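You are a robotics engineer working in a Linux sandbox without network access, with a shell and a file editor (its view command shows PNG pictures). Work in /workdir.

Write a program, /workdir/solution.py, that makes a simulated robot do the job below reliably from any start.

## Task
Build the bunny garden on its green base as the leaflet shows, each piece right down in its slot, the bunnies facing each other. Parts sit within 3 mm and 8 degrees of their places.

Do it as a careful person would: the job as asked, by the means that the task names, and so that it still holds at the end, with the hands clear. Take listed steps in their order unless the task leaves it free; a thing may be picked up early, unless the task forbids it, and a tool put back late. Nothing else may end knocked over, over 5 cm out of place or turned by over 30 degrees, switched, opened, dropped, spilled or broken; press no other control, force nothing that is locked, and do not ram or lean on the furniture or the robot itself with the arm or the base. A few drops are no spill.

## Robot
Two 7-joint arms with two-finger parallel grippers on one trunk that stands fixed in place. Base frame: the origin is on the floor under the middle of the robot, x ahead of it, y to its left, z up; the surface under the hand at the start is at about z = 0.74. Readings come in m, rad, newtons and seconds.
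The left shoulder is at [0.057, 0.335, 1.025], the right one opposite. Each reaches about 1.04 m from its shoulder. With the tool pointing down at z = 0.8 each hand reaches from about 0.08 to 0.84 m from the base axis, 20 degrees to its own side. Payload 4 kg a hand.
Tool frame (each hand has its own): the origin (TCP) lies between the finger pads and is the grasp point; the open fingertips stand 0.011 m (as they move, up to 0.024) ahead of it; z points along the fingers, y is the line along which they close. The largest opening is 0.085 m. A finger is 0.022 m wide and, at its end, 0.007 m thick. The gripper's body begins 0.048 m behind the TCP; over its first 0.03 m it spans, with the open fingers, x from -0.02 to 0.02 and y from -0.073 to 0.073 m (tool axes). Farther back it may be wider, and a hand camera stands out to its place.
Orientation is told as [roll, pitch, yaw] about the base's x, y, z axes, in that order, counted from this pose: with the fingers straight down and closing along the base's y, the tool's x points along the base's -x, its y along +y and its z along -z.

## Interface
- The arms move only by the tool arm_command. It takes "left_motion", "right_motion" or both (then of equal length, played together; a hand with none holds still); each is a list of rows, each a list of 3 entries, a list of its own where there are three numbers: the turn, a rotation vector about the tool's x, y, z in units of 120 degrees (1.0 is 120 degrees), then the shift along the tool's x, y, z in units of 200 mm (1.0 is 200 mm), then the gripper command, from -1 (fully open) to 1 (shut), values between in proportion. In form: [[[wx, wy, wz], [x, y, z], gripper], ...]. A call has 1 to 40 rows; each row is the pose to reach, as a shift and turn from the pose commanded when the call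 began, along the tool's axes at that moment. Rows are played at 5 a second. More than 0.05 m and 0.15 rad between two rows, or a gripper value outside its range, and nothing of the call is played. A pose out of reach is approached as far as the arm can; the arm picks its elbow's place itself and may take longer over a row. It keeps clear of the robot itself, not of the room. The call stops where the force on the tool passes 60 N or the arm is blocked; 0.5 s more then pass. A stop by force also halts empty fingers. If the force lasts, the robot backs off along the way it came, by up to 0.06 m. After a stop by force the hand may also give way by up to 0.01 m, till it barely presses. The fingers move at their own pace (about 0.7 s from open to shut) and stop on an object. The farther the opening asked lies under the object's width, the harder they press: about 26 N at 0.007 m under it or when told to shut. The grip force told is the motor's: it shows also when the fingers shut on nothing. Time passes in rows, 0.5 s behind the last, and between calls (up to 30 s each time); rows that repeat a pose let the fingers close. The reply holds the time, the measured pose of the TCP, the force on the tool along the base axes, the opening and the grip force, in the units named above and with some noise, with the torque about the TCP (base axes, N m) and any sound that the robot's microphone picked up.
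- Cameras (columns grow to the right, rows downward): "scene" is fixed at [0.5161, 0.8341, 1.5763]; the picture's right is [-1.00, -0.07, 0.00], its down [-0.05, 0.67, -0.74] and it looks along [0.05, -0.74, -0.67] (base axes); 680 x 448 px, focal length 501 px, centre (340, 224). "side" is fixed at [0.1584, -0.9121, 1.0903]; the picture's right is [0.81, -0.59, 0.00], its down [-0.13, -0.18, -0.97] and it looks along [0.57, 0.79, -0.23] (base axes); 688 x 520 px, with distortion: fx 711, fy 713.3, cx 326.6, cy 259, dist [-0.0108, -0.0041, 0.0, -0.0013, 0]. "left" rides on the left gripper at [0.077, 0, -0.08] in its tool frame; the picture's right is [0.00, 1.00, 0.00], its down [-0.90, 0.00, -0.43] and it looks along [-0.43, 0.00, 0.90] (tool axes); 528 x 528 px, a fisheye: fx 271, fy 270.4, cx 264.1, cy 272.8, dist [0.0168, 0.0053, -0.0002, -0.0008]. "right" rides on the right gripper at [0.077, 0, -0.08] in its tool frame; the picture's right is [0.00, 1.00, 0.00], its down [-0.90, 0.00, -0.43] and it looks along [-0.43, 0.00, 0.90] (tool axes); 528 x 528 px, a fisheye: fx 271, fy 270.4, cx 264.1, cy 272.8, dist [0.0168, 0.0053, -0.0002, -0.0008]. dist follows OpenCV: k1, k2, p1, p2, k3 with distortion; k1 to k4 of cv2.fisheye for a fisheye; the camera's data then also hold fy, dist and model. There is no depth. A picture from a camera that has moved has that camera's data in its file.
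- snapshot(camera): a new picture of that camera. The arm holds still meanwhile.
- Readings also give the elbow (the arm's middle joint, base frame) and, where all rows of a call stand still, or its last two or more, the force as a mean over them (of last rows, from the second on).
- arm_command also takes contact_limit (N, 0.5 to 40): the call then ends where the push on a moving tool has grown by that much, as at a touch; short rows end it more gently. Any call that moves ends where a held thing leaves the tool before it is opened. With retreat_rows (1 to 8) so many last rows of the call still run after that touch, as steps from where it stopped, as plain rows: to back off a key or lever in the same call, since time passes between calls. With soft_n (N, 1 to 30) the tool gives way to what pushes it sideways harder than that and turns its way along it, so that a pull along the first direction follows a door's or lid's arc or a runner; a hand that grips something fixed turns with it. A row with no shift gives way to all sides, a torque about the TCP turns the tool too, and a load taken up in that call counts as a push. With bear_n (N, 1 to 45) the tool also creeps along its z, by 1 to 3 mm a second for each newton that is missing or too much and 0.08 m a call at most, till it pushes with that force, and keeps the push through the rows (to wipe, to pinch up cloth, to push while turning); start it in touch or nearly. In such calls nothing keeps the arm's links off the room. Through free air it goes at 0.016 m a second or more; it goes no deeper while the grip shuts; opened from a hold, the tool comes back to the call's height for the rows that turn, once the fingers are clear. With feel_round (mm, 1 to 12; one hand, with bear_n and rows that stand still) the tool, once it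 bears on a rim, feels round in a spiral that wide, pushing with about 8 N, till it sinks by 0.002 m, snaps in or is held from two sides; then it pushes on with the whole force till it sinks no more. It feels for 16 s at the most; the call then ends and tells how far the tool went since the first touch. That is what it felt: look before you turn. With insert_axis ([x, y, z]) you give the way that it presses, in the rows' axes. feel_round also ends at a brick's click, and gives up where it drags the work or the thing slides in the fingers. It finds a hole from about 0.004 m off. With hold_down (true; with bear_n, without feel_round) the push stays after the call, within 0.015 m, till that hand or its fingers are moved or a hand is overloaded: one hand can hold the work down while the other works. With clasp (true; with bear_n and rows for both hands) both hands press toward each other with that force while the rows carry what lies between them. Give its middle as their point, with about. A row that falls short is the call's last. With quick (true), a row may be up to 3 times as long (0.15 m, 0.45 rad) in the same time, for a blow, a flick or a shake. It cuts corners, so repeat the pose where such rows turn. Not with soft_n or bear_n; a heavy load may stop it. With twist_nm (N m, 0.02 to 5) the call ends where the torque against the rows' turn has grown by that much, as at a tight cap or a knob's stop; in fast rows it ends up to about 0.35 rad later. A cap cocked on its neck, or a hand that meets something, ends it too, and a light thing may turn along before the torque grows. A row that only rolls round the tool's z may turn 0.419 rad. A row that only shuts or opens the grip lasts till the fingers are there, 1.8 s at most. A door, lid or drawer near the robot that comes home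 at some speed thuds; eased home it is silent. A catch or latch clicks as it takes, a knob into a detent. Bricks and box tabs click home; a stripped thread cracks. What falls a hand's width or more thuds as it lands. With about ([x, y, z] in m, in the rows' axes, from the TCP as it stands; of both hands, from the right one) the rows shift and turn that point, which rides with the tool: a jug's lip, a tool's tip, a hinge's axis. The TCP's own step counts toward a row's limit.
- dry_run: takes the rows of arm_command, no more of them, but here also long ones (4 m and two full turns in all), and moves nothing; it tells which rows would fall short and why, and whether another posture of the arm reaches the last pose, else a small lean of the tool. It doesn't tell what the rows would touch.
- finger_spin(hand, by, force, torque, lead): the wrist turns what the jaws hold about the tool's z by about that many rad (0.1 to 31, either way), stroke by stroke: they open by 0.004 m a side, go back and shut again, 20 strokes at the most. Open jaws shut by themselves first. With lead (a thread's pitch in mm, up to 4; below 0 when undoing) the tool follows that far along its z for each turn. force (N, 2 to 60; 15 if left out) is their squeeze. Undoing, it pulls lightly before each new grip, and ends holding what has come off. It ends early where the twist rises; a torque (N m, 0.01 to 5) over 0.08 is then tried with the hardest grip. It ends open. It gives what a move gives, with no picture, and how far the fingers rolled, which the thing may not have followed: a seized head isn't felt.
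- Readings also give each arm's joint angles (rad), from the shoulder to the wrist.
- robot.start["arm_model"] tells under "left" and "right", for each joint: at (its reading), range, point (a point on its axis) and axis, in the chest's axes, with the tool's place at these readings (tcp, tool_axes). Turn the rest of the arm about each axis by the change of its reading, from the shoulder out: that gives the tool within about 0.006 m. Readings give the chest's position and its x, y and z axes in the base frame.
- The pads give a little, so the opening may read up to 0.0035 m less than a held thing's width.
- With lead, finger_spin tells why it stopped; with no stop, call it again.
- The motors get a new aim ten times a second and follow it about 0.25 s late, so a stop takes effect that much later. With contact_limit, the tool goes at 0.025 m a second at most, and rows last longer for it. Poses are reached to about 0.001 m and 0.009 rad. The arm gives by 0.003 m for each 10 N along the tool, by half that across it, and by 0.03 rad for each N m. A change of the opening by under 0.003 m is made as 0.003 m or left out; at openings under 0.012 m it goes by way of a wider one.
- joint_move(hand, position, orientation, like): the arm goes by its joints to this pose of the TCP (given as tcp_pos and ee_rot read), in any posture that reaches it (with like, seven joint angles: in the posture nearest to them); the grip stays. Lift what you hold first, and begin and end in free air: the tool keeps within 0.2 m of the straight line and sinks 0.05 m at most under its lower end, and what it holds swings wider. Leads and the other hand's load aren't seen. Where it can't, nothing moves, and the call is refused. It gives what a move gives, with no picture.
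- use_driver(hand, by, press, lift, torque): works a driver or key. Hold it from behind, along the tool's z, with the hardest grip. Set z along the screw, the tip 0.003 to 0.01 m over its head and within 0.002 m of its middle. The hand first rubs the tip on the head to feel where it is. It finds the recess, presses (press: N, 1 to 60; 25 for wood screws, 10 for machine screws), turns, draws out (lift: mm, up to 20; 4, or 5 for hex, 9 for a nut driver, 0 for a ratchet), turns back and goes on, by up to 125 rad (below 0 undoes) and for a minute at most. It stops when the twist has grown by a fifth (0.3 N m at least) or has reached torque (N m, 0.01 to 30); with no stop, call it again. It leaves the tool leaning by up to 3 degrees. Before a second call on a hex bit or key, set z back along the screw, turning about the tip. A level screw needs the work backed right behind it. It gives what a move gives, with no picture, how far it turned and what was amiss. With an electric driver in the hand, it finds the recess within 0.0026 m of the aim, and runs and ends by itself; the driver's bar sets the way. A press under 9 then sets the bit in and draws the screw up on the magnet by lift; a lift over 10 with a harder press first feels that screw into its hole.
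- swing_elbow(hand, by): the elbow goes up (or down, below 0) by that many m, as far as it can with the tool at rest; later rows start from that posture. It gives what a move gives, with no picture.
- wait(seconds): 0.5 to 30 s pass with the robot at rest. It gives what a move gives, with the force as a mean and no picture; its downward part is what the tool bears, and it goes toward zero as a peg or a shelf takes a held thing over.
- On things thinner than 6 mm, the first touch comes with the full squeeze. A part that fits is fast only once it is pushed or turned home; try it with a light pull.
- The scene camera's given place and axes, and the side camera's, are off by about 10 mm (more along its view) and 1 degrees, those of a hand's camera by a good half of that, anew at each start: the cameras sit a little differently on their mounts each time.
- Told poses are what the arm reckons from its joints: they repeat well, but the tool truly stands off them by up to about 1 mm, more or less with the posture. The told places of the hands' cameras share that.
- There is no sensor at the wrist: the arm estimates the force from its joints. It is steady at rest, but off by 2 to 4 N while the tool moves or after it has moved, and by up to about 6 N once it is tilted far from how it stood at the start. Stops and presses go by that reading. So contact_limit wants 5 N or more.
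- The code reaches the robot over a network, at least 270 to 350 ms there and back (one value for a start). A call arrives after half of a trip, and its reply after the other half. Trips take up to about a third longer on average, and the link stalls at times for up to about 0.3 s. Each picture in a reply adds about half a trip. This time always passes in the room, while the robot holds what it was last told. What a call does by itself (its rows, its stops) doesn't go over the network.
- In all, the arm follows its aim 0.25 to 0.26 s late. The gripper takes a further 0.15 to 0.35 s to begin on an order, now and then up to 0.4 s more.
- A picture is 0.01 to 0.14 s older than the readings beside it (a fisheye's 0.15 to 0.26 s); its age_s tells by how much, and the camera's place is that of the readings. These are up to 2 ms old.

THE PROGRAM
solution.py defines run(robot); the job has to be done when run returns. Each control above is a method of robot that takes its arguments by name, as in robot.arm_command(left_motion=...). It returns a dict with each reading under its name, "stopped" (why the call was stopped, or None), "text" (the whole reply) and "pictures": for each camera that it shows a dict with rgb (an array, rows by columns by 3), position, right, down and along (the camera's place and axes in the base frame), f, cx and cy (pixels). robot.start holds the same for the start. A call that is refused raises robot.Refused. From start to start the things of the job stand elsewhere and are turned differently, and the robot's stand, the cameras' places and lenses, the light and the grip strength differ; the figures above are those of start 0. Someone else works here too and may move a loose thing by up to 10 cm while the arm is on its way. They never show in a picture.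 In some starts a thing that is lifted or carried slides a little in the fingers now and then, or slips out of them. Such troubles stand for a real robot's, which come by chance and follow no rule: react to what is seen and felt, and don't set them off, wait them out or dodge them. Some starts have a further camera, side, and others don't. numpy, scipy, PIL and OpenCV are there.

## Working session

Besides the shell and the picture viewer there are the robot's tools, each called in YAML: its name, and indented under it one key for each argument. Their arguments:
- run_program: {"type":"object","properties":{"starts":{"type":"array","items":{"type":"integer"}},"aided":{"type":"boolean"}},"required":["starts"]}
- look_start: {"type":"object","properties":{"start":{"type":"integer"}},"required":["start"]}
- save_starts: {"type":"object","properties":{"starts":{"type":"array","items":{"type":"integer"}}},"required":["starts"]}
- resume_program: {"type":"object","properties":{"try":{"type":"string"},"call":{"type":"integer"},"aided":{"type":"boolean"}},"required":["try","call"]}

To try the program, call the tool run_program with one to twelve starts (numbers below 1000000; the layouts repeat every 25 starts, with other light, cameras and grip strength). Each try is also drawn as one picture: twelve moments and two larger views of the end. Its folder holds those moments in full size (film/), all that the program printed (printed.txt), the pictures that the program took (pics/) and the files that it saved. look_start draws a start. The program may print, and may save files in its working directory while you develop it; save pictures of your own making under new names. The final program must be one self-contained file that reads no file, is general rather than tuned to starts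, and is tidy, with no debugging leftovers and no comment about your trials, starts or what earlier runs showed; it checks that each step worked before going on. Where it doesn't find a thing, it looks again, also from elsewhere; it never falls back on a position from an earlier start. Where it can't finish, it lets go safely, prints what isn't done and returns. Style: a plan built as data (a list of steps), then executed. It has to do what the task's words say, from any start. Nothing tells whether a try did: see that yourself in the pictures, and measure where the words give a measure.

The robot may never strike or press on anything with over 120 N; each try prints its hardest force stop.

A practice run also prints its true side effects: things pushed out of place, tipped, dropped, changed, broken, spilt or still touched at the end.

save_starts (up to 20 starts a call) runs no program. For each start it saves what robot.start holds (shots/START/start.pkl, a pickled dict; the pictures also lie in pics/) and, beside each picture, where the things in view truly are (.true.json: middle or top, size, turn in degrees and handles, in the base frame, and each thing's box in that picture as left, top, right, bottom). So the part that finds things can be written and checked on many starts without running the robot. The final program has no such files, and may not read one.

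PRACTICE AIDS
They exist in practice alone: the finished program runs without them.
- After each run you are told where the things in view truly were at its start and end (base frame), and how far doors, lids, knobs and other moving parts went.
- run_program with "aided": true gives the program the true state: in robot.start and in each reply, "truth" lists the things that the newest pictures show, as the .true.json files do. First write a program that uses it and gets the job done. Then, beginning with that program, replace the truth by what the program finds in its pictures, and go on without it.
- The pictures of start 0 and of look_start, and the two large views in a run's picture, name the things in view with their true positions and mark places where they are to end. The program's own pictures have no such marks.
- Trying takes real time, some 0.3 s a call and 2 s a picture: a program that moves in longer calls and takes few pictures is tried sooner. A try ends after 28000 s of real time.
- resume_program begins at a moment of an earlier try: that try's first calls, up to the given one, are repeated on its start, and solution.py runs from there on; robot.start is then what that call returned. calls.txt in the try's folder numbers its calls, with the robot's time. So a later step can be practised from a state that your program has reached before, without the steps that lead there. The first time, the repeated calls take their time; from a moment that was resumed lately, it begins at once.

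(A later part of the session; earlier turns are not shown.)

```bash
cd /workdir && ls runs | tail -20 && cat dev/ev.sh && wc -l src/*.py
```

```text
016_start23
017_start10
017_start20
017_start6
017_start7
017_start8
018_start1
018_start12
018_start13
018_start14
018_start15
018_start2
018_start6
018_start8
019_start16
019_start17
019_start18
019_start19
019_start21
019_start22
#!/bin/bash
for r in "$@"; do echo "== $r"; grep "DROPPED\|GIVEUP\|MISHAP\|HANDOVER\|Error" /workdir/runs/$r/log.txt | grep -v "was dropped" | sed 's/HANDOVER.*/HANDOVER/;s/ gap 0.0//;s/MISHAP/!/;s/ \[.*\] from/ from/' | cut -c1-130 | uniq -f2 -c | awk '{n=$1; $1=""; $3=""; printf "%s%s;", $0, (n>1?" x"n:"")} END{print ""}' | tr -s ' '; done
   101 src/1_geometry.py
   257 src/2_shapes.py
   270 src/3_vision.py
   450 src/4_scene.py
   689 src/5_planner.py
   146 src/6_arms.py
   557 src/7_job.py
  2470 total
```

```bash
cd /workdir && dev/ev.sh 019_start22 | cut -c1-220 | head -120
```

```text
== 019_start22
 39 ! door wall the beige bunny is not where it was; 156 DROPPED pink tree from 68; 172 HANDOVER; 254 DROPPED egg from 140; 323 DROPPED black bunny from 101; 333 ! black bunny no way was found to take the black bunny x11
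```

```bash
cd /workdir && cat src/1_geometry.py src/2_shapes.py
```

```text
"""Builds the bunny garden on its green base, in the order of the leaflet.

The hand cameras are calibrated on the base, every thing is found by fitting its outline to
the pictures, and each piece is moved with a grasp that is planned for reach and clearance.
"""
from collections import Counter
from contextlib import suppress
from dataclasses import dataclass
from functools import cached_property, lru_cache, partial, reduce
from itertools import chain, islice, product

import cv2
import numpy as np
from scipy import ndimage
from scipy.optimize import least_squares
from scipy.spatial import ConvexHull, cKDTree
from scipy.spatial.transform import Rotation

MM = 0.001
DEG = np.pi / 180
X, Y, Z = np.eye(3)
TABLE_Z = 0.74


# ---------------------------------------------------------------- geometry

def unit(v):
    return v / np.maximum(np.linalg.norm(v, axis=-1, keepdims=True), 1e-12)


def dot(a, b):
    return (a * b).sum(-1)


def pose(position=(0, 0, 0), rotation=np.eye(3)):
    matrix = np.eye(4)
    matrix[:3, :3], matrix[:3, 3] = rotation, position
    return matrix


def spin(vector):
    return Rotation.from_rotvec(vector).as_matrix()


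def spin_of(rotation):
    return Rotation.from_matrix(rotation).as_rotvec()


def flat_pose(x, y, z, yaw=0.0):
    return pose((x, y, z), spin(Z * yaw))


HALF_TURN = flat_pose(0, 0, 0, np.pi)


def inverse(matrix):
    return pose(-matrix[:3, 3] @ matrix[:3, :3], matrix[:3, :3].T)


def carry(matrix, points):
    return points @ matrix[:3, :3].T + matrix[:3, 3]


def shifted(matrix, shift):
    return pose(matrix[:3, 3] + shift, matrix[:3, :3])


def turned(matrix, vector, about):
    """The pose after a turn (a rotation vector in the outer frame) about a point."""
    rotation = spin(vector)
    return pose(about + rotation @ (matrix[:3, 3] - about), rotation @ matrix[:3, :3])


def blend(a, b, share):
    turn = spin_of(b[:3, :3] @ a[:3, :3].T)
    return pose(a[:3, 3] + (b[:3, 3] - a[:3, 3]) * share, spin(turn * share) @ a[:3, :3])


def apart(a, b):
    """Distance and angle between two poses."""
    cosine = (np.trace(a[:3, :3].T @ b[:3, :3]) - 1) / 2
    return np.linalg.norm(a[:3, 3] - b[:3, 3]), np.arccos(np.clip(cosine, -1, 1))


def turn_between(a, b):
    """The smallest turn that takes one direction to another."""
    axis = np.cross(a, b)
    return unit(axis) * np.arctan2(np.linalg.norm(axis), a @ b)


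def tilt_of(matrix):
    return np.arccos(np.clip(matrix[2, 2], -1, 1))


def yaw_of(matrix):
    return np.arctan2(matrix[1, 0] - matrix[0, 1], matrix[0, 0] + matrix[1, 1])


def ramp(value, zero, one):
    return np.clip((value - zero) / (one - zero), 0, 1)


# ---------------------------------------------------------------- shapes (sizes in mm)

def bounds(corners):
    """The middle and half the size of the box round these points, and the radius of the ball."""
    middle = (corners.min(0) + corners.max(0)) / 2
    return middle, np.ptp(corners, axis=0) / 2, np.linalg.norm(corners - middle, axis=1).max()


class Solid:
    """A convex lump of one colour."""

    def __init__(self, corners, colour):
        self.colour = colour
        self.hull = ConvexHull(np.array(corners, float) * MM)
        self.corners = self.hull.points[self.hull.vertices]
        self.planes = np.unique(self.hull.equations.round(6), axis=0).astype(np.float32)
        self.middle, self.half, self.radius = bounds(self.corners)

    def outside(self, points):
        return (points @ self.planes[:, :3].T + self.planes[:, 3]).max(-1)

    def edges(self):
        """Each edge as its two ends and the normals of its two faces."""
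        hull = self.hull
        for face, others in enumerate(hull.neighbors):
            for corner, other in enumerate(others):
                normals = hull.equations[[face, other], :3]
                if other > face and normals[0] @ normals[1] < 0.9999:
                    yield (*hull.points[np.delete(hull.simplices[face], corner)], *normals)

    @cached_property
    def wires(self):
        """The corners, and points along the long edges."""
        lines = [np.linspace(a, b, int(np.linalg.norm(b - a) / (8 * MM)) + 2)[1:-1] for a, b, *_ in self.edges()]
        return np.vstack([self.corners, *lines])

    def skin(self, step):
        for a, b, c in self.hull.points[self.hull.simplices]:
            count = int(max(np.linalg.norm([b - a, c - a, c - b], axis=1)) / step) + 1
            u, v = np.mgrid[:count + 1, :count + 1].reshape(2, -1) / count
            yield (a + np.outer(u, b - a) + np.outer(v, c - a))[u + v < 1.001]

    def entry(self, origin, rays):
        """How far each ray goes until it meets the solid."""
        offset = self.middle - origin
        distance = np.full(len(rays), np.inf)
        near = rays @ offset > np.sqrt(max(offset @ offset - self.radius ** 2, 0))
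        if near.any():
            slope = rays[near].astype(np.float32) @ self.planes[:, :3].T + 1e-12
            cross = -(self.planes[:, :3] @ origin + self.planes[:, 3]).astype(np.float32) / slope
            enter = np.where(slope < 0, cross, -np.inf).max(1)
            leave = np.where(slope > 0, cross, np.inf).min(1)
            distance[near] = np.where((enter < leave) & (enter > 0), enter, np.inf)
        return distance


class Shape:
    """Solids, and marks (outline, colour round it) on the level top of the first solid."""

    def __init__(self, solids, marks=(), step=3.0):
        self.solids, self.marks, self.step = solids, marks, step * MM
        self.corners = np.vstack([solid.corners for solid in solids])
        self.middle, self.half, self.radius = bounds(self.corners)

    def outside(self, points):
        return np.min([solid.outside(points) for solid in self.solids], axis=0)

    def nearest(self, points, limit):
        """How near the points come to the shape, up to a limit."""
        points = points[np.all(np.abs(points - self.middle) < self.half + limit, axis=1)]
        for solid in self.solids if len(points) else ():
            near = np.all(np.abs(points - solid.middle) < solid.half + max(limit, 0), axis=1)
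            limit = solid.outside(points[near]).min(initial=limit)
        return limit

    @cached_property
    def wires(self):
        return np.vstack([solid.wires for solid in self.solids])

    @cached_property
    def cloud(self):
        points = np.vstack([part for solid in self.solids for part in solid.skin(self.step * 0.7)])
        points = np.vstack([self.corners, points])
        points = points[self.outside(points) > -0.3 * MM]
        return points[np.unique(np.floor(points / (self.step * 0.8)), axis=0, return_index=True)[1]]

    @cached_property
    def edges(self):
        """Points along all edges: place, stretch, the normals of both faces, colour, is a mark."""
        lines = [(*edge, solid.colour, False) for solid in self.solids for edge in solid.edges()]
        top = self.solids[0].corners[:, 2].max()
        for outline, colour in self.marks:
            ring = np.c_[np.array(outline) * MM, np.full(len(outline), top)]
            for a, b in zip(ring, np.roll(ring, -1, axis=0)):
                lines.append((a, b, Z, unit(np.cross(Z, b - a)), colour, True))
        rows = []
        for a, b, *rest in lines:
            count = int(np.linalg.norm(b - a) / self.step) + 1
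            rows += [(a + (b - a) * (k + 0.5) / count, (b - a) / count, *rest) for k in range(count)]
        place, stretch, first, second, colour, mark = map(np.array, zip(*rows))
        bare = np.all([self.outside(place + 0.3 * MM * normal) > 0 for normal in (first, second)], axis=0)
        return [column[bare | mark] for column in (place, stretch, first, second, colour, mark)]


def circle(x, y, radius, count=20):
    angles = np.arange(count) * 2 * np.pi / count
    return np.c_[x + radius * np.cos(angles), y + radius * np.sin(angles)]


def oblong(x, y, length, width, cut=0.0):
    """A counter-clockwise rectangle, perhaps with its corners cut off."""
    a, b = length / 2, width / 2
    half = [(a, cut - b), (a, b - cut), (a - cut, b), (cut - a, b)] if cut else [(a, -b), (a, b)]
    return np.vstack([half, -np.array(half)]) + (x, y)


def prism(outline, low, high, colour):
    return Solid([(x, y, z) for x, y in outline for z in (low, high)], colour)


def board(outline, colour, thickness=6):
    return Solid([(x, y, z) for x, z in outline for y in (-thickness / 2, thickness / 2)], colour)


def lathe(profile, colour):
    return Solid([(x, y, z) for radius, z in profile for x, y in circle(0, 0, radius * 1.01, 16)], colour)


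def blob(middle, radii, colour):
    rings = [(x, y, np.sin(a)) for a in np.arange(-75, 76, 25) * DEG for x, y in circle(0, 0, np.cos(a), 12)]
    return Solid(np.array(rings) * radii * 1.02 + middle, colour)


def mirrored(outline):
    return [np.array(outline, float) * (side, 1) for side in (1, -1)]


def wall_shape(colour):
    return Shape([board(np.vstack(mirrored([(30.5, 0), (32, 1.5), (32, 52), (0, 80)])), colour)])


def fence_shape():
    picket = np.vstack(mirrored([(7, 10), (7, 48.5), (0, 58)]))
    outlines = [oblong(0, 9, 98, 18), oblong(0, 38, 96, 8)] + [picket + (x, 0) for x in range(-42, 43, 21)]
    return Shape([board(outline, 'white') for outline in outlines])


def tree_shape(colour, foot, joint):
    """A tree half; joint is the range of heights in which its two sides hang together."""
    crown = circle(0, 93.5, 19.5, 32)
    side = [[(3.9, 0), (foot - 1.5, 0), (foot, 1.5), (foot, 12), (12, 24), (3.9, 24)], oblong(7.95, 55, 8.1, 66),
            circle(19.5, 57, 14, 24), np.maximum(circle(18.5, 74, 16, 24), (3.9, 0)),
            np.maximum(crown[crown[:, 0] > 3], (3.9, 0))]
    outlines = [half for outline in side for half in mirrored(outline)]
    return Shape([board(outline, colour) for outline in outlines + [oblong(0, np.mean(joint), 9, np.ptp(joint))]])


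def roof_shape():
    slabs = [board(half, 'red', 66) for half in mirrored([(0, 0), (41, -36), (43, -33.7), (0, 4)])]
    blocks = [board(half, 'wood', 38) for half in mirrored([(9.5, -8), (23, -19.8), (20.4, -22.5), (7, -10.8)])]
    return Shape(slabs + [board(oblong(0, 9, 12, 18), 'white', 66)] + blocks)


def bunny_shape(colour):
    lumps = [((1.1, 0, 20.7), (14.5, 11.4, 12.3)), ((-9.9, 0, 32.8), (9.3, 9, 8.4)), ((14.5, 0, 21.1), (3.2, 3.2, 3.2)),
             ((-2.3, -1.5, 45.8), (4.1, 2.8, 6.2)), ((1.3, 2.5, 41.9), (5.3, 4.6, 4.8)),
             ((-7.2, 7.3, 15.2), (6.6, 4.3, 3.7)), ((-7.2, -7.3, 15.2), (6.6, 4.3, 3.7))]
    return Shape([blob(*lump, colour) for lump in lumps] + [prism(oblong(0, 0, 44, 28, 6), 0, 12, 'wood')])


def carrot_shape():
    root = lathe([(5, 9.5), (7.6, 19), (9, 27), (9, 32), (8, 36), (5, 38.5)], 'orange')
    leaf = lathe([(2, 38), (4.6, 45), (5.3, 50), (4.6, 55), (2, 58.5)], 'green')
    return Shape([root, lathe([(4, 0), (5, 1), (5, 10)], 'orange'), leaf], step=2.5)


def egg_shape():
    shell = lathe([(7.8, 12.5), (10.8, 17), (12.5, 22), (12.9, 27), (12.2, 33), (9.8, 39), (6.3, 43.3), (2, 45.7)], 'purple')
    peg = lathe([(10, 0), (11, 1), (11, 12), (10, 13)], 'wood')
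    return Shape([shell, peg, lathe([(13.1, 23), (13.4, 27)], 'band')], step=2.5)


def base_shape():
    slots = [oblong(x, 75, 100, 8) for x in (-55, 55)] + [oblong(x, 11, 8, 100) for x in (-116, 116)]
    slots += [oblong(-58, y, 66, 8) for y in (1, 47)] + [circle(6, 21, 12)]
    slots += [oblong(-50, -30, 46, 30, 6.6), oblong(68, -55, 46, 30, 6.6)]
    cross = np.array([(21, -4), (21, 4), (4, 4), (4, 16), (-4, 16), (-4, 4)])
    slots.append(np.vstack([cross, -cross]) + (62, 25))
    holes = [(circle(x, -65, 6, 12), 'soil') for x in (-90, -57, -24, 9)]
    lawn = prism(oblong(0, 0, 250, 170, 1.5), 19.9, 20, 'lawn')
    return Shape([lawn, prism(oblong(0, 0, 250, 170, 1.5), 0, 19.9, 'wood')], [(s, 'lawn') for s in slots] + holes, step=4)


SHAPES = {
    'door': wall_shape('pink'),
    'window': wall_shape('blue'),
    'roof': roof_shape(),
    'green tree': tree_shape('green', 20, (0, 57.5)),
    'pink tree': tree_shape('pink', 15, (58.5, 113)),
    'egg': egg_shape(),
    'black bunny': bunny_shape('black'),
    'beige bunny': bunny_shape('beige'),
    'fence': fence_shape(),
    'carrot': carrot_shape(),
    'base': base_shape(),
    'rack': Shape([prism(oblong(0, 0, 250, 200, 5), 0, 9, 'wood'), prism(oblong(70, 44.5, 62, 71), 9, 18, 'wood')], step=5),
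    'tray': Shape([prism(oblong(0, 0, 220, 200, 5), 0, 9, 'wood')], step=5),
    'leaflet': Shape([Solid([(x, y, z) for x, z in ((0, 0), (146, 258), (148, 257), (2, 0)) for y in (-210, 210)],
                            'paper')], step=8),
}
FLAT = ('door', 'window', 'green tree', 'pink tree', 'fence')
ROUND = ('carrot', 'egg')
BUNNIES = ('black bunny', 'beige bunny')
BOARDS = ('base', 'rack', 'tray')
FIXTURES = (*BOARDS, 'leaflet')
BASE_HEIGHT, SLOT_DEPTH, HOLE_DEPTH = 20 * MM, 10 * MM, 7 * MM
RACK_SLOTS = [(kind, flat_pose(70 * MM, y * MM, 2 * MM)) for kind, y in zip(FLAT, (-66, -22, 22, 66))]
RACK_SLOTS += [('fence', flat_pose(-64 * MM, y * MM, 2 * MM)) for y in (-66, -22, 22, 66)]


def fingertip(gap):
    """How far the fingertips stand ahead of the TCP at an opening."""
    return np.sqrt(0.0572 ** 2 - (gap / 2 - 0.0053) ** 2) - 0.0328


@lru_cache(maxsize=None)
def hand_shape(gap_mm):
    """The gripper with its wrist and camera, in the tool frame."""
    a, tip = gap_mm / 2, fingertip(gap_mm * MM) / MM
    knuckle = (65 + a / 5, -67 - a * a / 90)
    fingers = [(11, [(a, tip), (a + 6.5, tip), (a + 6.5, tip - 38), (a, tip - 38)]),
               (11, [(a + 6, tip - 6.5), (a + 12, tip - 7), (a + 13, tip - 38), (a + 6, tip - 38)]),
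               (14, [(a + 0.5, tip - 38), (a + 13, tip - 33), (a + 31, tip - 42), (a + 34, tip - 49), (a + 3, tip - 52)]),
               (19, [(a + 3, tip - 52), (a + 34, tip - 49), knuckle, (knuckle[0] - 8, knuckle[1] - 14), (10, -80), (9, -48)])]
    solids = [Solid([(x, y, z) for y, z in half for x in (-width, width)], 'hand')
              for width, outline in fingers for half in mirrored(outline)]
    solids += [Solid([(x, y, z) for y, z in np.vstack(mirrored([(24, -46), (43, -80), (40, -100)])) for x in (-20, 20)], 'hand'),
               prism(circle(0, 0, 40, 12), -200, -96, 'hand'), prism(circle(0, 0, 48, 12), -360, -200, 'hand'),
               prism(oblong(-43, 0, 28, 42), -123, -79, 'hand'), prism(oblong(56, 0, 52, 100), -166, -136, 'hand'),
               Solid([(x, y, z) for x, z in ((38, -127), (101, -103), (91, -79), (63, -92)) for y in (-17, 17)], 'hand')]
    return Shape(solids, step=6)


@dataclass(eq=False)
class Thing:
    kind: str
    pose: np.ndarray
    shape: Shape = None

    def __post_init__(self):
        self.shape = self.shape or SHAPES[self.kind]

    @property
    def middle(self):
        return carry(self.pose, self.shape.middle)
```

```bash
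cd /workdir && sed -n 1,350p src/5_planner.py
```

```text
# ---------------------------------------------------------------- reach

SIDES, OTHER_SIDE = {'right': -1, 'left': 1}, {'right': 'left', 'left': 'right'}
SHOULDER = np.array([0.06, 0.33, 1.0248])
UPPER_ARM, FOREARM, HAND_LENGTH, REACH = 0.4208, 0.3143, 0.3095, 0.729
TRAVEL_Z, CARRY_CLEARANCE = TABLE_Z + 0.14, 0.025


def shoulder_of(side):
    return SHOULDER * (1, SIDES[side], 1)


def wrist_of(tool):
    return tool[..., :3, 3] - HAND_LENGTH * tool[..., :3, 2]


def reach_of(side, tool):
    return np.linalg.norm(wrist_of(tool) - shoulder_of(side), axis=-1)


def forearm_of(side, wrist):
    """The way the forearm points, with the elbow high and a little outward."""
    line = wrist - shoulder_of(side)
    length = np.clip(np.linalg.norm(line, axis=-1, keepdims=True), 0.15, REACH)
    along = (UPPER_ARM ** 2 - FOREARM ** 2 + length ** 2) / (2 * length)
    way = unit(line)
    up = unit(Z - way * way[..., 2:])
    elbow = along * way + np.sqrt(UPPER_ARM ** 2 - along ** 2) * (0.94 * up + 0.34 * SIDES[side] * np.cross(up, way))
    return unit(line - elbow)


def wrist_angles(side, tool):
    """The wrist's bend and its roll, which is 0 with the camera on the outer side."""
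    forearm = forearm_of(side, wrist_of(tool))
    x, y, z = (dot(forearm, tool[..., :3, k]) for k in range(3))
    return np.arccos(np.clip(z, -1, 1)), np.arctan2(-y, x)


def strain(side, tool):
    """The cost of holding the tool at a pose; endless where the arm can't."""
    reach, (bend, roll) = reach_of(side, tool), wrist_angles(side, tool)
    fine = (reach < REACH) & (reach > 0.33) & (bend > 0.45) & (bend < 1.95) & (np.abs(roll) < 2.55) & (tool[..., 2, 2] < -0.2)
    cost = 1.5 * ramp(reach, 0.69, REACH) ** 2 + 1.5 * ramp(np.abs(roll), 1.5, 2.55) ** 2 + 1.5 * ramp(bend, 0.9, 0.45) ** 2
    return np.where(fine, cost + ramp(bend, 1.7, 1.95), np.inf)


def within_reach(side, tool, reach=REACH):
    """The pose, leaned about the TCP as far as the arm needs."""
    for _ in range(3):
        excess = reach_of(side, tool) - reach
        if excess > 0:
            axis = np.cross(unit(wrist_of(tool) - shoulder_of(side)), tool[:3, 2])
            tool = turned(tool, -axis * excess / HAND_LENGTH / (axis @ axis), tool[:3, 3])
    return tool


def leaning_tool(position, heading, lean, roll=0.0):
    """A tool that points down, leaned toward a heading; with no roll the camera is on that side."""
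    return pose(position, spin(Z * heading) @ spin(-Y * lean) @ np.diag([1.0, -1, -1]) @ spin(Z * roll))


def sampled(path, step, angle):
    """Poses along a path (a function of 0 to 1) that lie no farther apart than this."""
    count = 1
    while True:
        poses = [path(share) for share in np.linspace(0, 1, count + 1)]
        excess = max(max(np.array(apart(a, b)) / (step, angle)) for a, b in zip(poses, poses[1:]))
        if excess <= 1 or count > 150:
            return poses[1:]
        count = int(np.ceil(count * min(excess, 8)))


def lowest_point(tool, load):
    """The height of the lowest point of the hand and of its load, a thing in the tool frame."""
    corners = hand_shape(20).corners
    return carry(tool, corners if load is None else np.vstack([corners, carry(load.pose, load.shape.corners)]))[:, 2].min()


def raised(side, tool, load=None):
    """The pose straight above at which the hand passes over everything."""
    for _ in range(3):
        tool = within_reach(side, shifted(tool, max(TRAVEL_Z - lowest_point(tool, load), 0) * Z))
    return tool


def crossing(side, start, end, load):
    """A path between two raised poses that keeps the wrist's roll within its range."""
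    rolls = [wrist_angles(side, tool)[1] for tool in (start, end)]

    def path(share):
        wrist = wrist_of(start) + share * (wrist_of(end) - wrist_of(start))
        z = unit(start[:3, 2] + share * (end[:3, 2] - start[:3, 2]))
        y = unit(np.cross(z, forearm_of(side, wrist)))
        tool = pose(wrist + HAND_LENGTH * z, np.c_[np.cross(y, z), y, z] @ spin(Z * np.interp(share, (0, 1), rolls)))
        return raised(side, tool, load)

    return path


def cells_of(points):
    return tuple(np.clip(np.round((points[:, :2] - GRID[0, 0]) / CELL), 0, np.array(GRID.shape[:2]) - 1).astype(int).T)


def low_way(side, start, end, load, things, extra):
    """Poses from over the start to over the end at which a hand and its load pass just clear of the things."""
    points = np.vstack([carry(thing.pose, thing.shape.cloud) for thing in things])
    relief = np.full(GRID.shape[:2], TABLE_Z)
    np.maximum.at(relief, cells_of(points), points[:, 2])
    relief = ndimage.maximum_filter(relief, 11) + CARRY_CLEARANCE
    body = np.vstack([hand_shape(50).wires, hand_shape(6).wires, carry(load.pose, load.shape.wires)])
    first = raised(side, start, load)
    way = [first, *sampled(crossing(side, first, raised(side, end, load), load), 0.018, 0.12)]
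    spare = np.array([(points[:, 2] - relief[cells_of(points)]).min() for points in (carry(tool, body) for tool in way)])
    spare = ndimage.minimum_filter1d(np.maximum(spare, 0), 3) - extra
    spare[0] = min(spare[0], first[2, 3] - start[2, 3])
    steps = np.arange(len(way))
    spare = (spare + 0.02 * np.abs(steps - steps[:, None])).min(1)
    return [within_reach(side, shifted(tool, -height * Z)) for tool, height in zip(way, spare)]


# ---------------------------------------------------------------- grasps

@dataclass(eq=False)
class Grasp:
    tool: np.ndarray
    width: float
    cost: float


def spots(*entries):
    """Grip spots (along, height, cost) and their mirror images."""
    return [(side * along, height, cost) for along, height, cost in entries for side in ((1, -1) if along else (1,))]


# Closing axis, width, spots, and how far the fingertips go past a spot; None sets the pads' lowest corner on it.
WALL_GRIPS = [(Y, 6, spots((0, 55, 0), (0, 63, 0.4), (15, 48, 0.1), (22, 40, 0.2), (28, 42, 0.6), (30, 30, 0.6)), (11,))]
TREE_GRIPS = [(Y, 6, spots((0, 96, 0), (19, 78, 0.1), (25, 76, 0.3), (24, 60, 0.3), (31, 70, 0.8)), (11,))]
BUNNY_GRIPS = [(Y, 28, spots((0, 4, 0), (0, 3, 0.2)), (None,)),
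               (X, 44, spots((0, 4, 0.4), (4, 4, 0.5), (7, 4, 1)), (None,))]
GRIPS = {
    'door': WALL_GRIPS, 'window': WALL_GRIPS, 'green tree': TREE_GRIPS, 'pink tree': TREE_GRIPS,
    'black bunny': BUNNY_GRIPS, 'beige bunny': BUNNY_GRIPS,
    'fence': [(Y, 6, spots((0, 40, 0), (21, 40, 0.2), (38, 38, 0.5), (0, 47, 0.5), (21, 47, 0.7), (46, 44, 1), (51, 40, 1.3)), (9,))],
    'roof': [(X, 12, spots((0, 1.5, 0), (14, 1.5, 0.4)), (None,)), (Y, 66, spots((0, 3, 2)), (8,))],
    'carrot': [(Y, 18, spots((0, 29, 0), (3.5, 30, 0.8)), (11, 7, 5))],
    'egg': [(Y, 25.8, spots((0, 27, 0), (3.5, 28, 0.8)), (10, 7))],
}
# Closing axis, width, spot (along, height) and cost of the grips by the edges of a flat piece that lies on its face.
WALL_EDGES = [(X, 64, (0, height), 0.04 * abs(height - 12)) for height in range(0, 53, 4)] + [(Z, 80, (0, 40), 5)]
WALL_EDGES += [(unit(np.array([28 * side, 0, 32])), 80.3, (side * 0.5, 26.3), 5) for side in (-1, 1)]
CROWN_EDGES = [(X, 69, (0, height), 2) for height in (62, 68, 74, 80)]
EDGES = {
    'door': WALL_EDGES, 'window': WALL_EDGES,
    'green tree': [(X, 40, (0, 4), 0), (X, 24, (0, 32), 3), *CROWN_EDGES],
    'pink tree': [(X, 30, (0, 4), 0), (X, 24, (0, 32), 3), *CROWN_EDGES],
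    'fence': [(Z, 58, (along, 29), 1.2 - 0.028 * abs(along)) for along in np.arange(-42, 43, 10.5)],
}
# Closing axis, width, spots and cost of the grips by which a piece that lies awkwardly is taken from any side.
BUNNY_SPARES = [(X, 44, [(0, y, 6) for y in (0, -5, 5)], 0), (Y, 28, [(x, 0, 6) for x in (0, -12, 12)], 0),
                (Y, 23, [(1, 0, 20)], 2), (Z, 41, [(-13, 0, 20.5)], 3),
                (Z, 12, [(x, y, 6) for x in (-19.5, 19.5) for y in (-7, 0, 7)], 3)]
SPARES = {
    'black bunny': BUNNY_SPARES, 'beige bunny': BUNNY_SPARES,
    'carrot': [(Z, 58.5, [(0, 0, 29.2)], 2), (Y, 10, [(0, 0, 4)], 3)], 'egg': [(Z, 45.7, [(0, 0, 22.8)], 2)],
    'roof': [(Y, 66, [(0, 0, 6), (-25, 0, -20), (25, 0, -20)], 1)],
}
# Width and middle of the strips between the base's front edge and its two pockets.
WEBS = [(15, (68, -77.5)), (40, (-50, -65))]
PAD, PRESS_GAP, OPEN, SHUT = 11 * MM, 40 * MM, 85 * MM, 0.0


def pinches(tip, ahead, axis, width, cost):
    """The two grasps that bring the fingertips to a point and close along an axis."""
    position = tip - fingertip(width * MM) * ahead
    return [Grasp(pose(position, np.c_[np.cross(y, ahead), y, ahead]), width * MM, cost) for y in (axis, -axis)]


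@lru_cache(maxsize=None)
def grasps_of(kind):
    """The grasps of a piece: tool poses in its frame that leave room for the piece itself."""
    grasps = []
    for axis, width, places, depths in GRIPS[kind]:
        hand = hand_shape(round(width + 3))
        for lean, (along, height, cost), depth in product(np.arange(-120, 121, 7.5) * DEG, places, depths):
            ahead = spin(axis * lean) @ -Z
            tip = (along * np.cross(axis, Z) + height * Z) * MM
            if depth is None:
                tip += PAD * (np.abs(np.sin(lean)) * Z + ahead * (1, 1, 0))
            else:
                tip, cost = tip + depth * MM * ahead, cost + 0.12 * (depths[0] - depth)
            grasps += [grasp for grasp in pinches(tip, ahead, axis, width, cost + lean ** 2 * (3 if kind in BUNNIES else 0.8))
                       if hand.nearest(carry(inverse(grasp.tool), SHAPES[kind].cloud), 2 * MM) > MM]
    return grasps


@lru_cache(maxsize=None)
def spare_grasps_of(kind):
    """The grasps that only serve to get a piece out of an awkward place."""
    grasps = []
    for (axis, width, (along, height), cost), lean in product(EDGES.get(kind, ()), np.arange(-24, 25, 8) * DEG):
        tip = np.array([along, 2.4, height]) * MM - PAD * abs(np.sin(lean)) * Y
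        grasps += pinches(tip, spin(axis * lean) @ Y, axis, width, 1 + cost + 20 * lean ** 2)
    for axis, width, places, cost in SPARES.get(kind, ()):
        for spot, turn, depth, aside in product(places, np.arange(0, 360, 15) * DEG, (14, 9, 4), (0, -7, 7)):
            ahead = spin(axis * turn) @ np.roll(axis, 1)
            pair = pinches((spot + depth * ahead + aside * np.cross(axis, ahead)) * MM, ahead, axis, width,
                           cost + 0.015 * (14 - depth) ** 2 + 0.1 * abs(aside))
            points = carry(inverse(pair[0].tool), SHAPES[kind].cloud)
            grasps += pair if all(hand_shape(round(width + gap)).nearest(points, 2 * MM) > MM for gap in (3, 12)) else []
    return grasps


def presses():
    """Tool poses in a bunny's frame at which the fingertips bear on the ledges at both ends of its plinth."""
    poses = []
    for lean, along in product(np.arange(-45, 46, 7.5) * DEG, (0, -3, 3)):
        ahead, across = spin(X * lean) @ -Z, spin(X * lean) @ Y
        tip = np.array([-0.5, along, 12]) * MM + np.sign(lean) * PAD * across * (1, 0.6, 1)
        poses += pinches(tip, ahead, X, PRESS_GAP / MM, 2 * lean ** 2 + 0.1 * abs(along))
    return poses


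def by_edges(kind, grasp):
    return kind in FLAT and grasp.width > 10 * MM


def leanings(place, most):
    """Poses, with their costs, to which a flat piece may be leaned in the play of its slot."""
    return [(place @ pose((0, 0, 0), spin(X * lean * DEG)), 0.4 * abs(lean) + 0.08 * lean ** 2)
            for lean in range(-most, most + 1, 2)]


def seat_goals(kind, place):
    return leanings(place, 4 if kind in FLAT and kind != 'pink tree' else 0)


def fingers_rise(tool, width, things):
    """How much higher a tool has to stay so that its fingertips don't touch down."""
    tips = carry(tool, hand_shape(round(width / MM)).corners[:32])
    return max((support_height(tips, things) - tips[:, 2]).max() + 0.8 * MM, 0)


def symmetries(kind):
    """Turns about its upright axis after which a piece looks the same."""
    count = 24 if kind in ROUND else 1 if kind in BUNNIES else 2
    return np.array([flat_pose(0, 0, 0, 2 * np.pi * k / count) for k in range(count)])


AMPLE, LEAST = 10 * MM, 1.5 * MM
FIELD_CORNER, FIELD_SIZE = np.array([-70, 0, -215]), np.array([185, 95, 252])


@lru_cache(maxsize=None)
def hand_field(gap_mm):
    """The distance from the hand in tenths of a millimetre, on a millimetre grid over one half of it."""
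    field = np.full(FIELD_SIZE, 100, np.int8)
    for solid in hand_shape(gap_mm).solids:
        low, high = (np.clip((solid.middle + sign * (solid.half + AMPLE)) / MM - FIELD_CORNER, 1 - Y, FIELD_SIZE - 1)
                     for sign in (-1, 1))
        box = tuple(slice(int(a), int(b)) for a, b in zip(low, high))
        x, y, z = (np.float32(cells + corner) for cells, corner in zip(np.ogrid[box], FIELD_CORNER))
        distance = reduce(np.maximum, (a * x + b * y + c * z + d / MM for a, b, c, d in solid.planes))
        field[box] = np.minimum(field[box], np.clip(10 * distance, -100, 100))
    return field


class Obstacles:
    """Tells how much room a hand has among the things; a board may be nearer, the leaflet not so near."""

    def __init__(self, things):
        self.fixtures = [thing for thing in things if thing.kind in FIXTURES]
        self.clouds = [(thing.middle, thing.shape.radius, 3 if thing.kind in FIXTURES else 1,
                        carry(thing.pose, thing.shape.wires if thing.kind in FIXTURES else thing.shape.cloud))
                       for thing in things if thing.kind != 'leaflet']

    def room(self, tools, gap):
        hand, field = hand_shape(round(gap / MM)), hand_field(round(gap / MM))
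        turns, places = tools[:, :3, :3], tools[:, None, :3, 3]
        wires = (hand.wires @ turns.swapaxes(1, 2) + places).reshape(-1, 3)
        room = min(AMPLE, 3 * (wires[:, 2].min() - TABLE_Z))
        for thing in self.fixtures:
            scale = 0.5 if thing.kind == 'leaflet' else 3
            near = wires if thing.kind == 'leaflet' else wires[wires[:, 2] < TABLE_Z + BASE_HEIGHT + AMPLE]
            if room > 0 and len(near):
                room = scale * thing.shape.nearest(carry(inverse(thing.pose), near), room / scale)
        low = wires[wires[:, 2] < max(TRAVEL_Z, wires[:, 2].min() + MM)]
        for middle, radius, scale, points in self.clouds:
            if room > 0 and dot(low - middle, low - middle).min() < (radius + 2 * AMPLE) ** 2:
                local = ((points - places) @ turns).reshape(-1, 3) / MM
                local[:, 1] = np.abs(local[:, 1])
                cells = np.ravel_multi_index((local - FIELD_CORNER + 0.5).astype(int).T, FIELD_SIZE, mode='clip')
                room = min(room, scale * 0.1 * MM * field.take(cells).min())
        return room

    def cost(self, tools, gap):
        room = self.room(np.array(tools), gap)
        return 5 * (1 - room / AMPLE) ** 3 if room > LEAST else np.inf


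@dataclass(eq=False)
class Contact:
    """Where a hand takes or leaves a piece, and the way by which its open fingers come or go."""
    place: np.ndarray
    tool: np.ndarray
    opening: float
    away: np.ndarray
    cost: float


STAND_OFF, HANDOVER_MARGIN = 35 * MM, 6 * MM
DETOUR, EASY, HOPELESS = 3.0, 7.0, 30.0
# The heights over its seat at which a piece enters a narrow place, and the pieces that it rides on.
GATES = dict.fromkeys(GRIPS, (SLOT_DEPTH,)) | {'roof': (8.5 * MM,), 'pink tree': (113 * MM, 57.5 * MM, SLOT_DEPTH)}
RIDES_ON = {'roof': ('door', 'window'), 'pink tree': ('green tree',)}
PICK_MARGINS, DROP_MARGINS = ((6 * MM, 0), (3.5 * MM, 0.7)), ((4.5 * MM, 0), (3 * MM, 0.3))


class Ends:
    """The ways in which the grasps of a piece can take it, or leave it, at some poses (pose, cost)."""

    def __init__(self, kind, options, things, leaving):
        self.kind, self.things, self.leaving, self.obstacles = kind, things, leaving, Obstacles(things)
        self.margins = DROP_MARGINS if leaving else PICK_MARGINS
        self.poses = np.array([place @ turn for place, _ in options for turn in symmetries(kind)])
        self.costs = np.repeat([cost for _, cost in options], len(symmetries(kind)))
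        self.tried = {}

    def estimates(self, side, grasps, moved=np.eye(4)):
        """Costs for each grasp and pose, as far as they can be told without a look at the obstacles."""
        tools = (moved @ self.poses)[None] @ np.array([grasp.tool for grasp in grasps])[:, None]
        costs = strain(side, tools) + self.costs + 6 * tools[..., 2, 1] ** 2
        if self.leaving:
            tools[..., 2, 3] += GATES[self.kind][0] + 6 * MM
            costs[reach_of(side, tools) > REACH] = np.inf
        return costs

    def at(self, grasp, index):
        """The tool's pose, lifted where the fingertips would touch down first, its cost, and that of the room there."""
        if (grasp, index) not in self.tried:
            tool = self.poses[index] @ grasp.tool
            rise = fingers_rise(tool, grasp.width, self.things)
            tool, most = shifted(tool, rise * Z), 8 * MM if self.leaving else 1.7 * MM
            tight = self.obstacles.cost([tool], min(grasp.width + 2 * self.margins[-1][0], OPEN)) if rise < most else np.inf
            self.tried[grasp, index] = tool, 0.8 * rise / most, tight
        return self.tried[grasp, index]

    def contact(self, side, grasp, place, tool, cost):
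        """The best opening and way in or out, counting the upright part of the way with the piece in the hand."""
```

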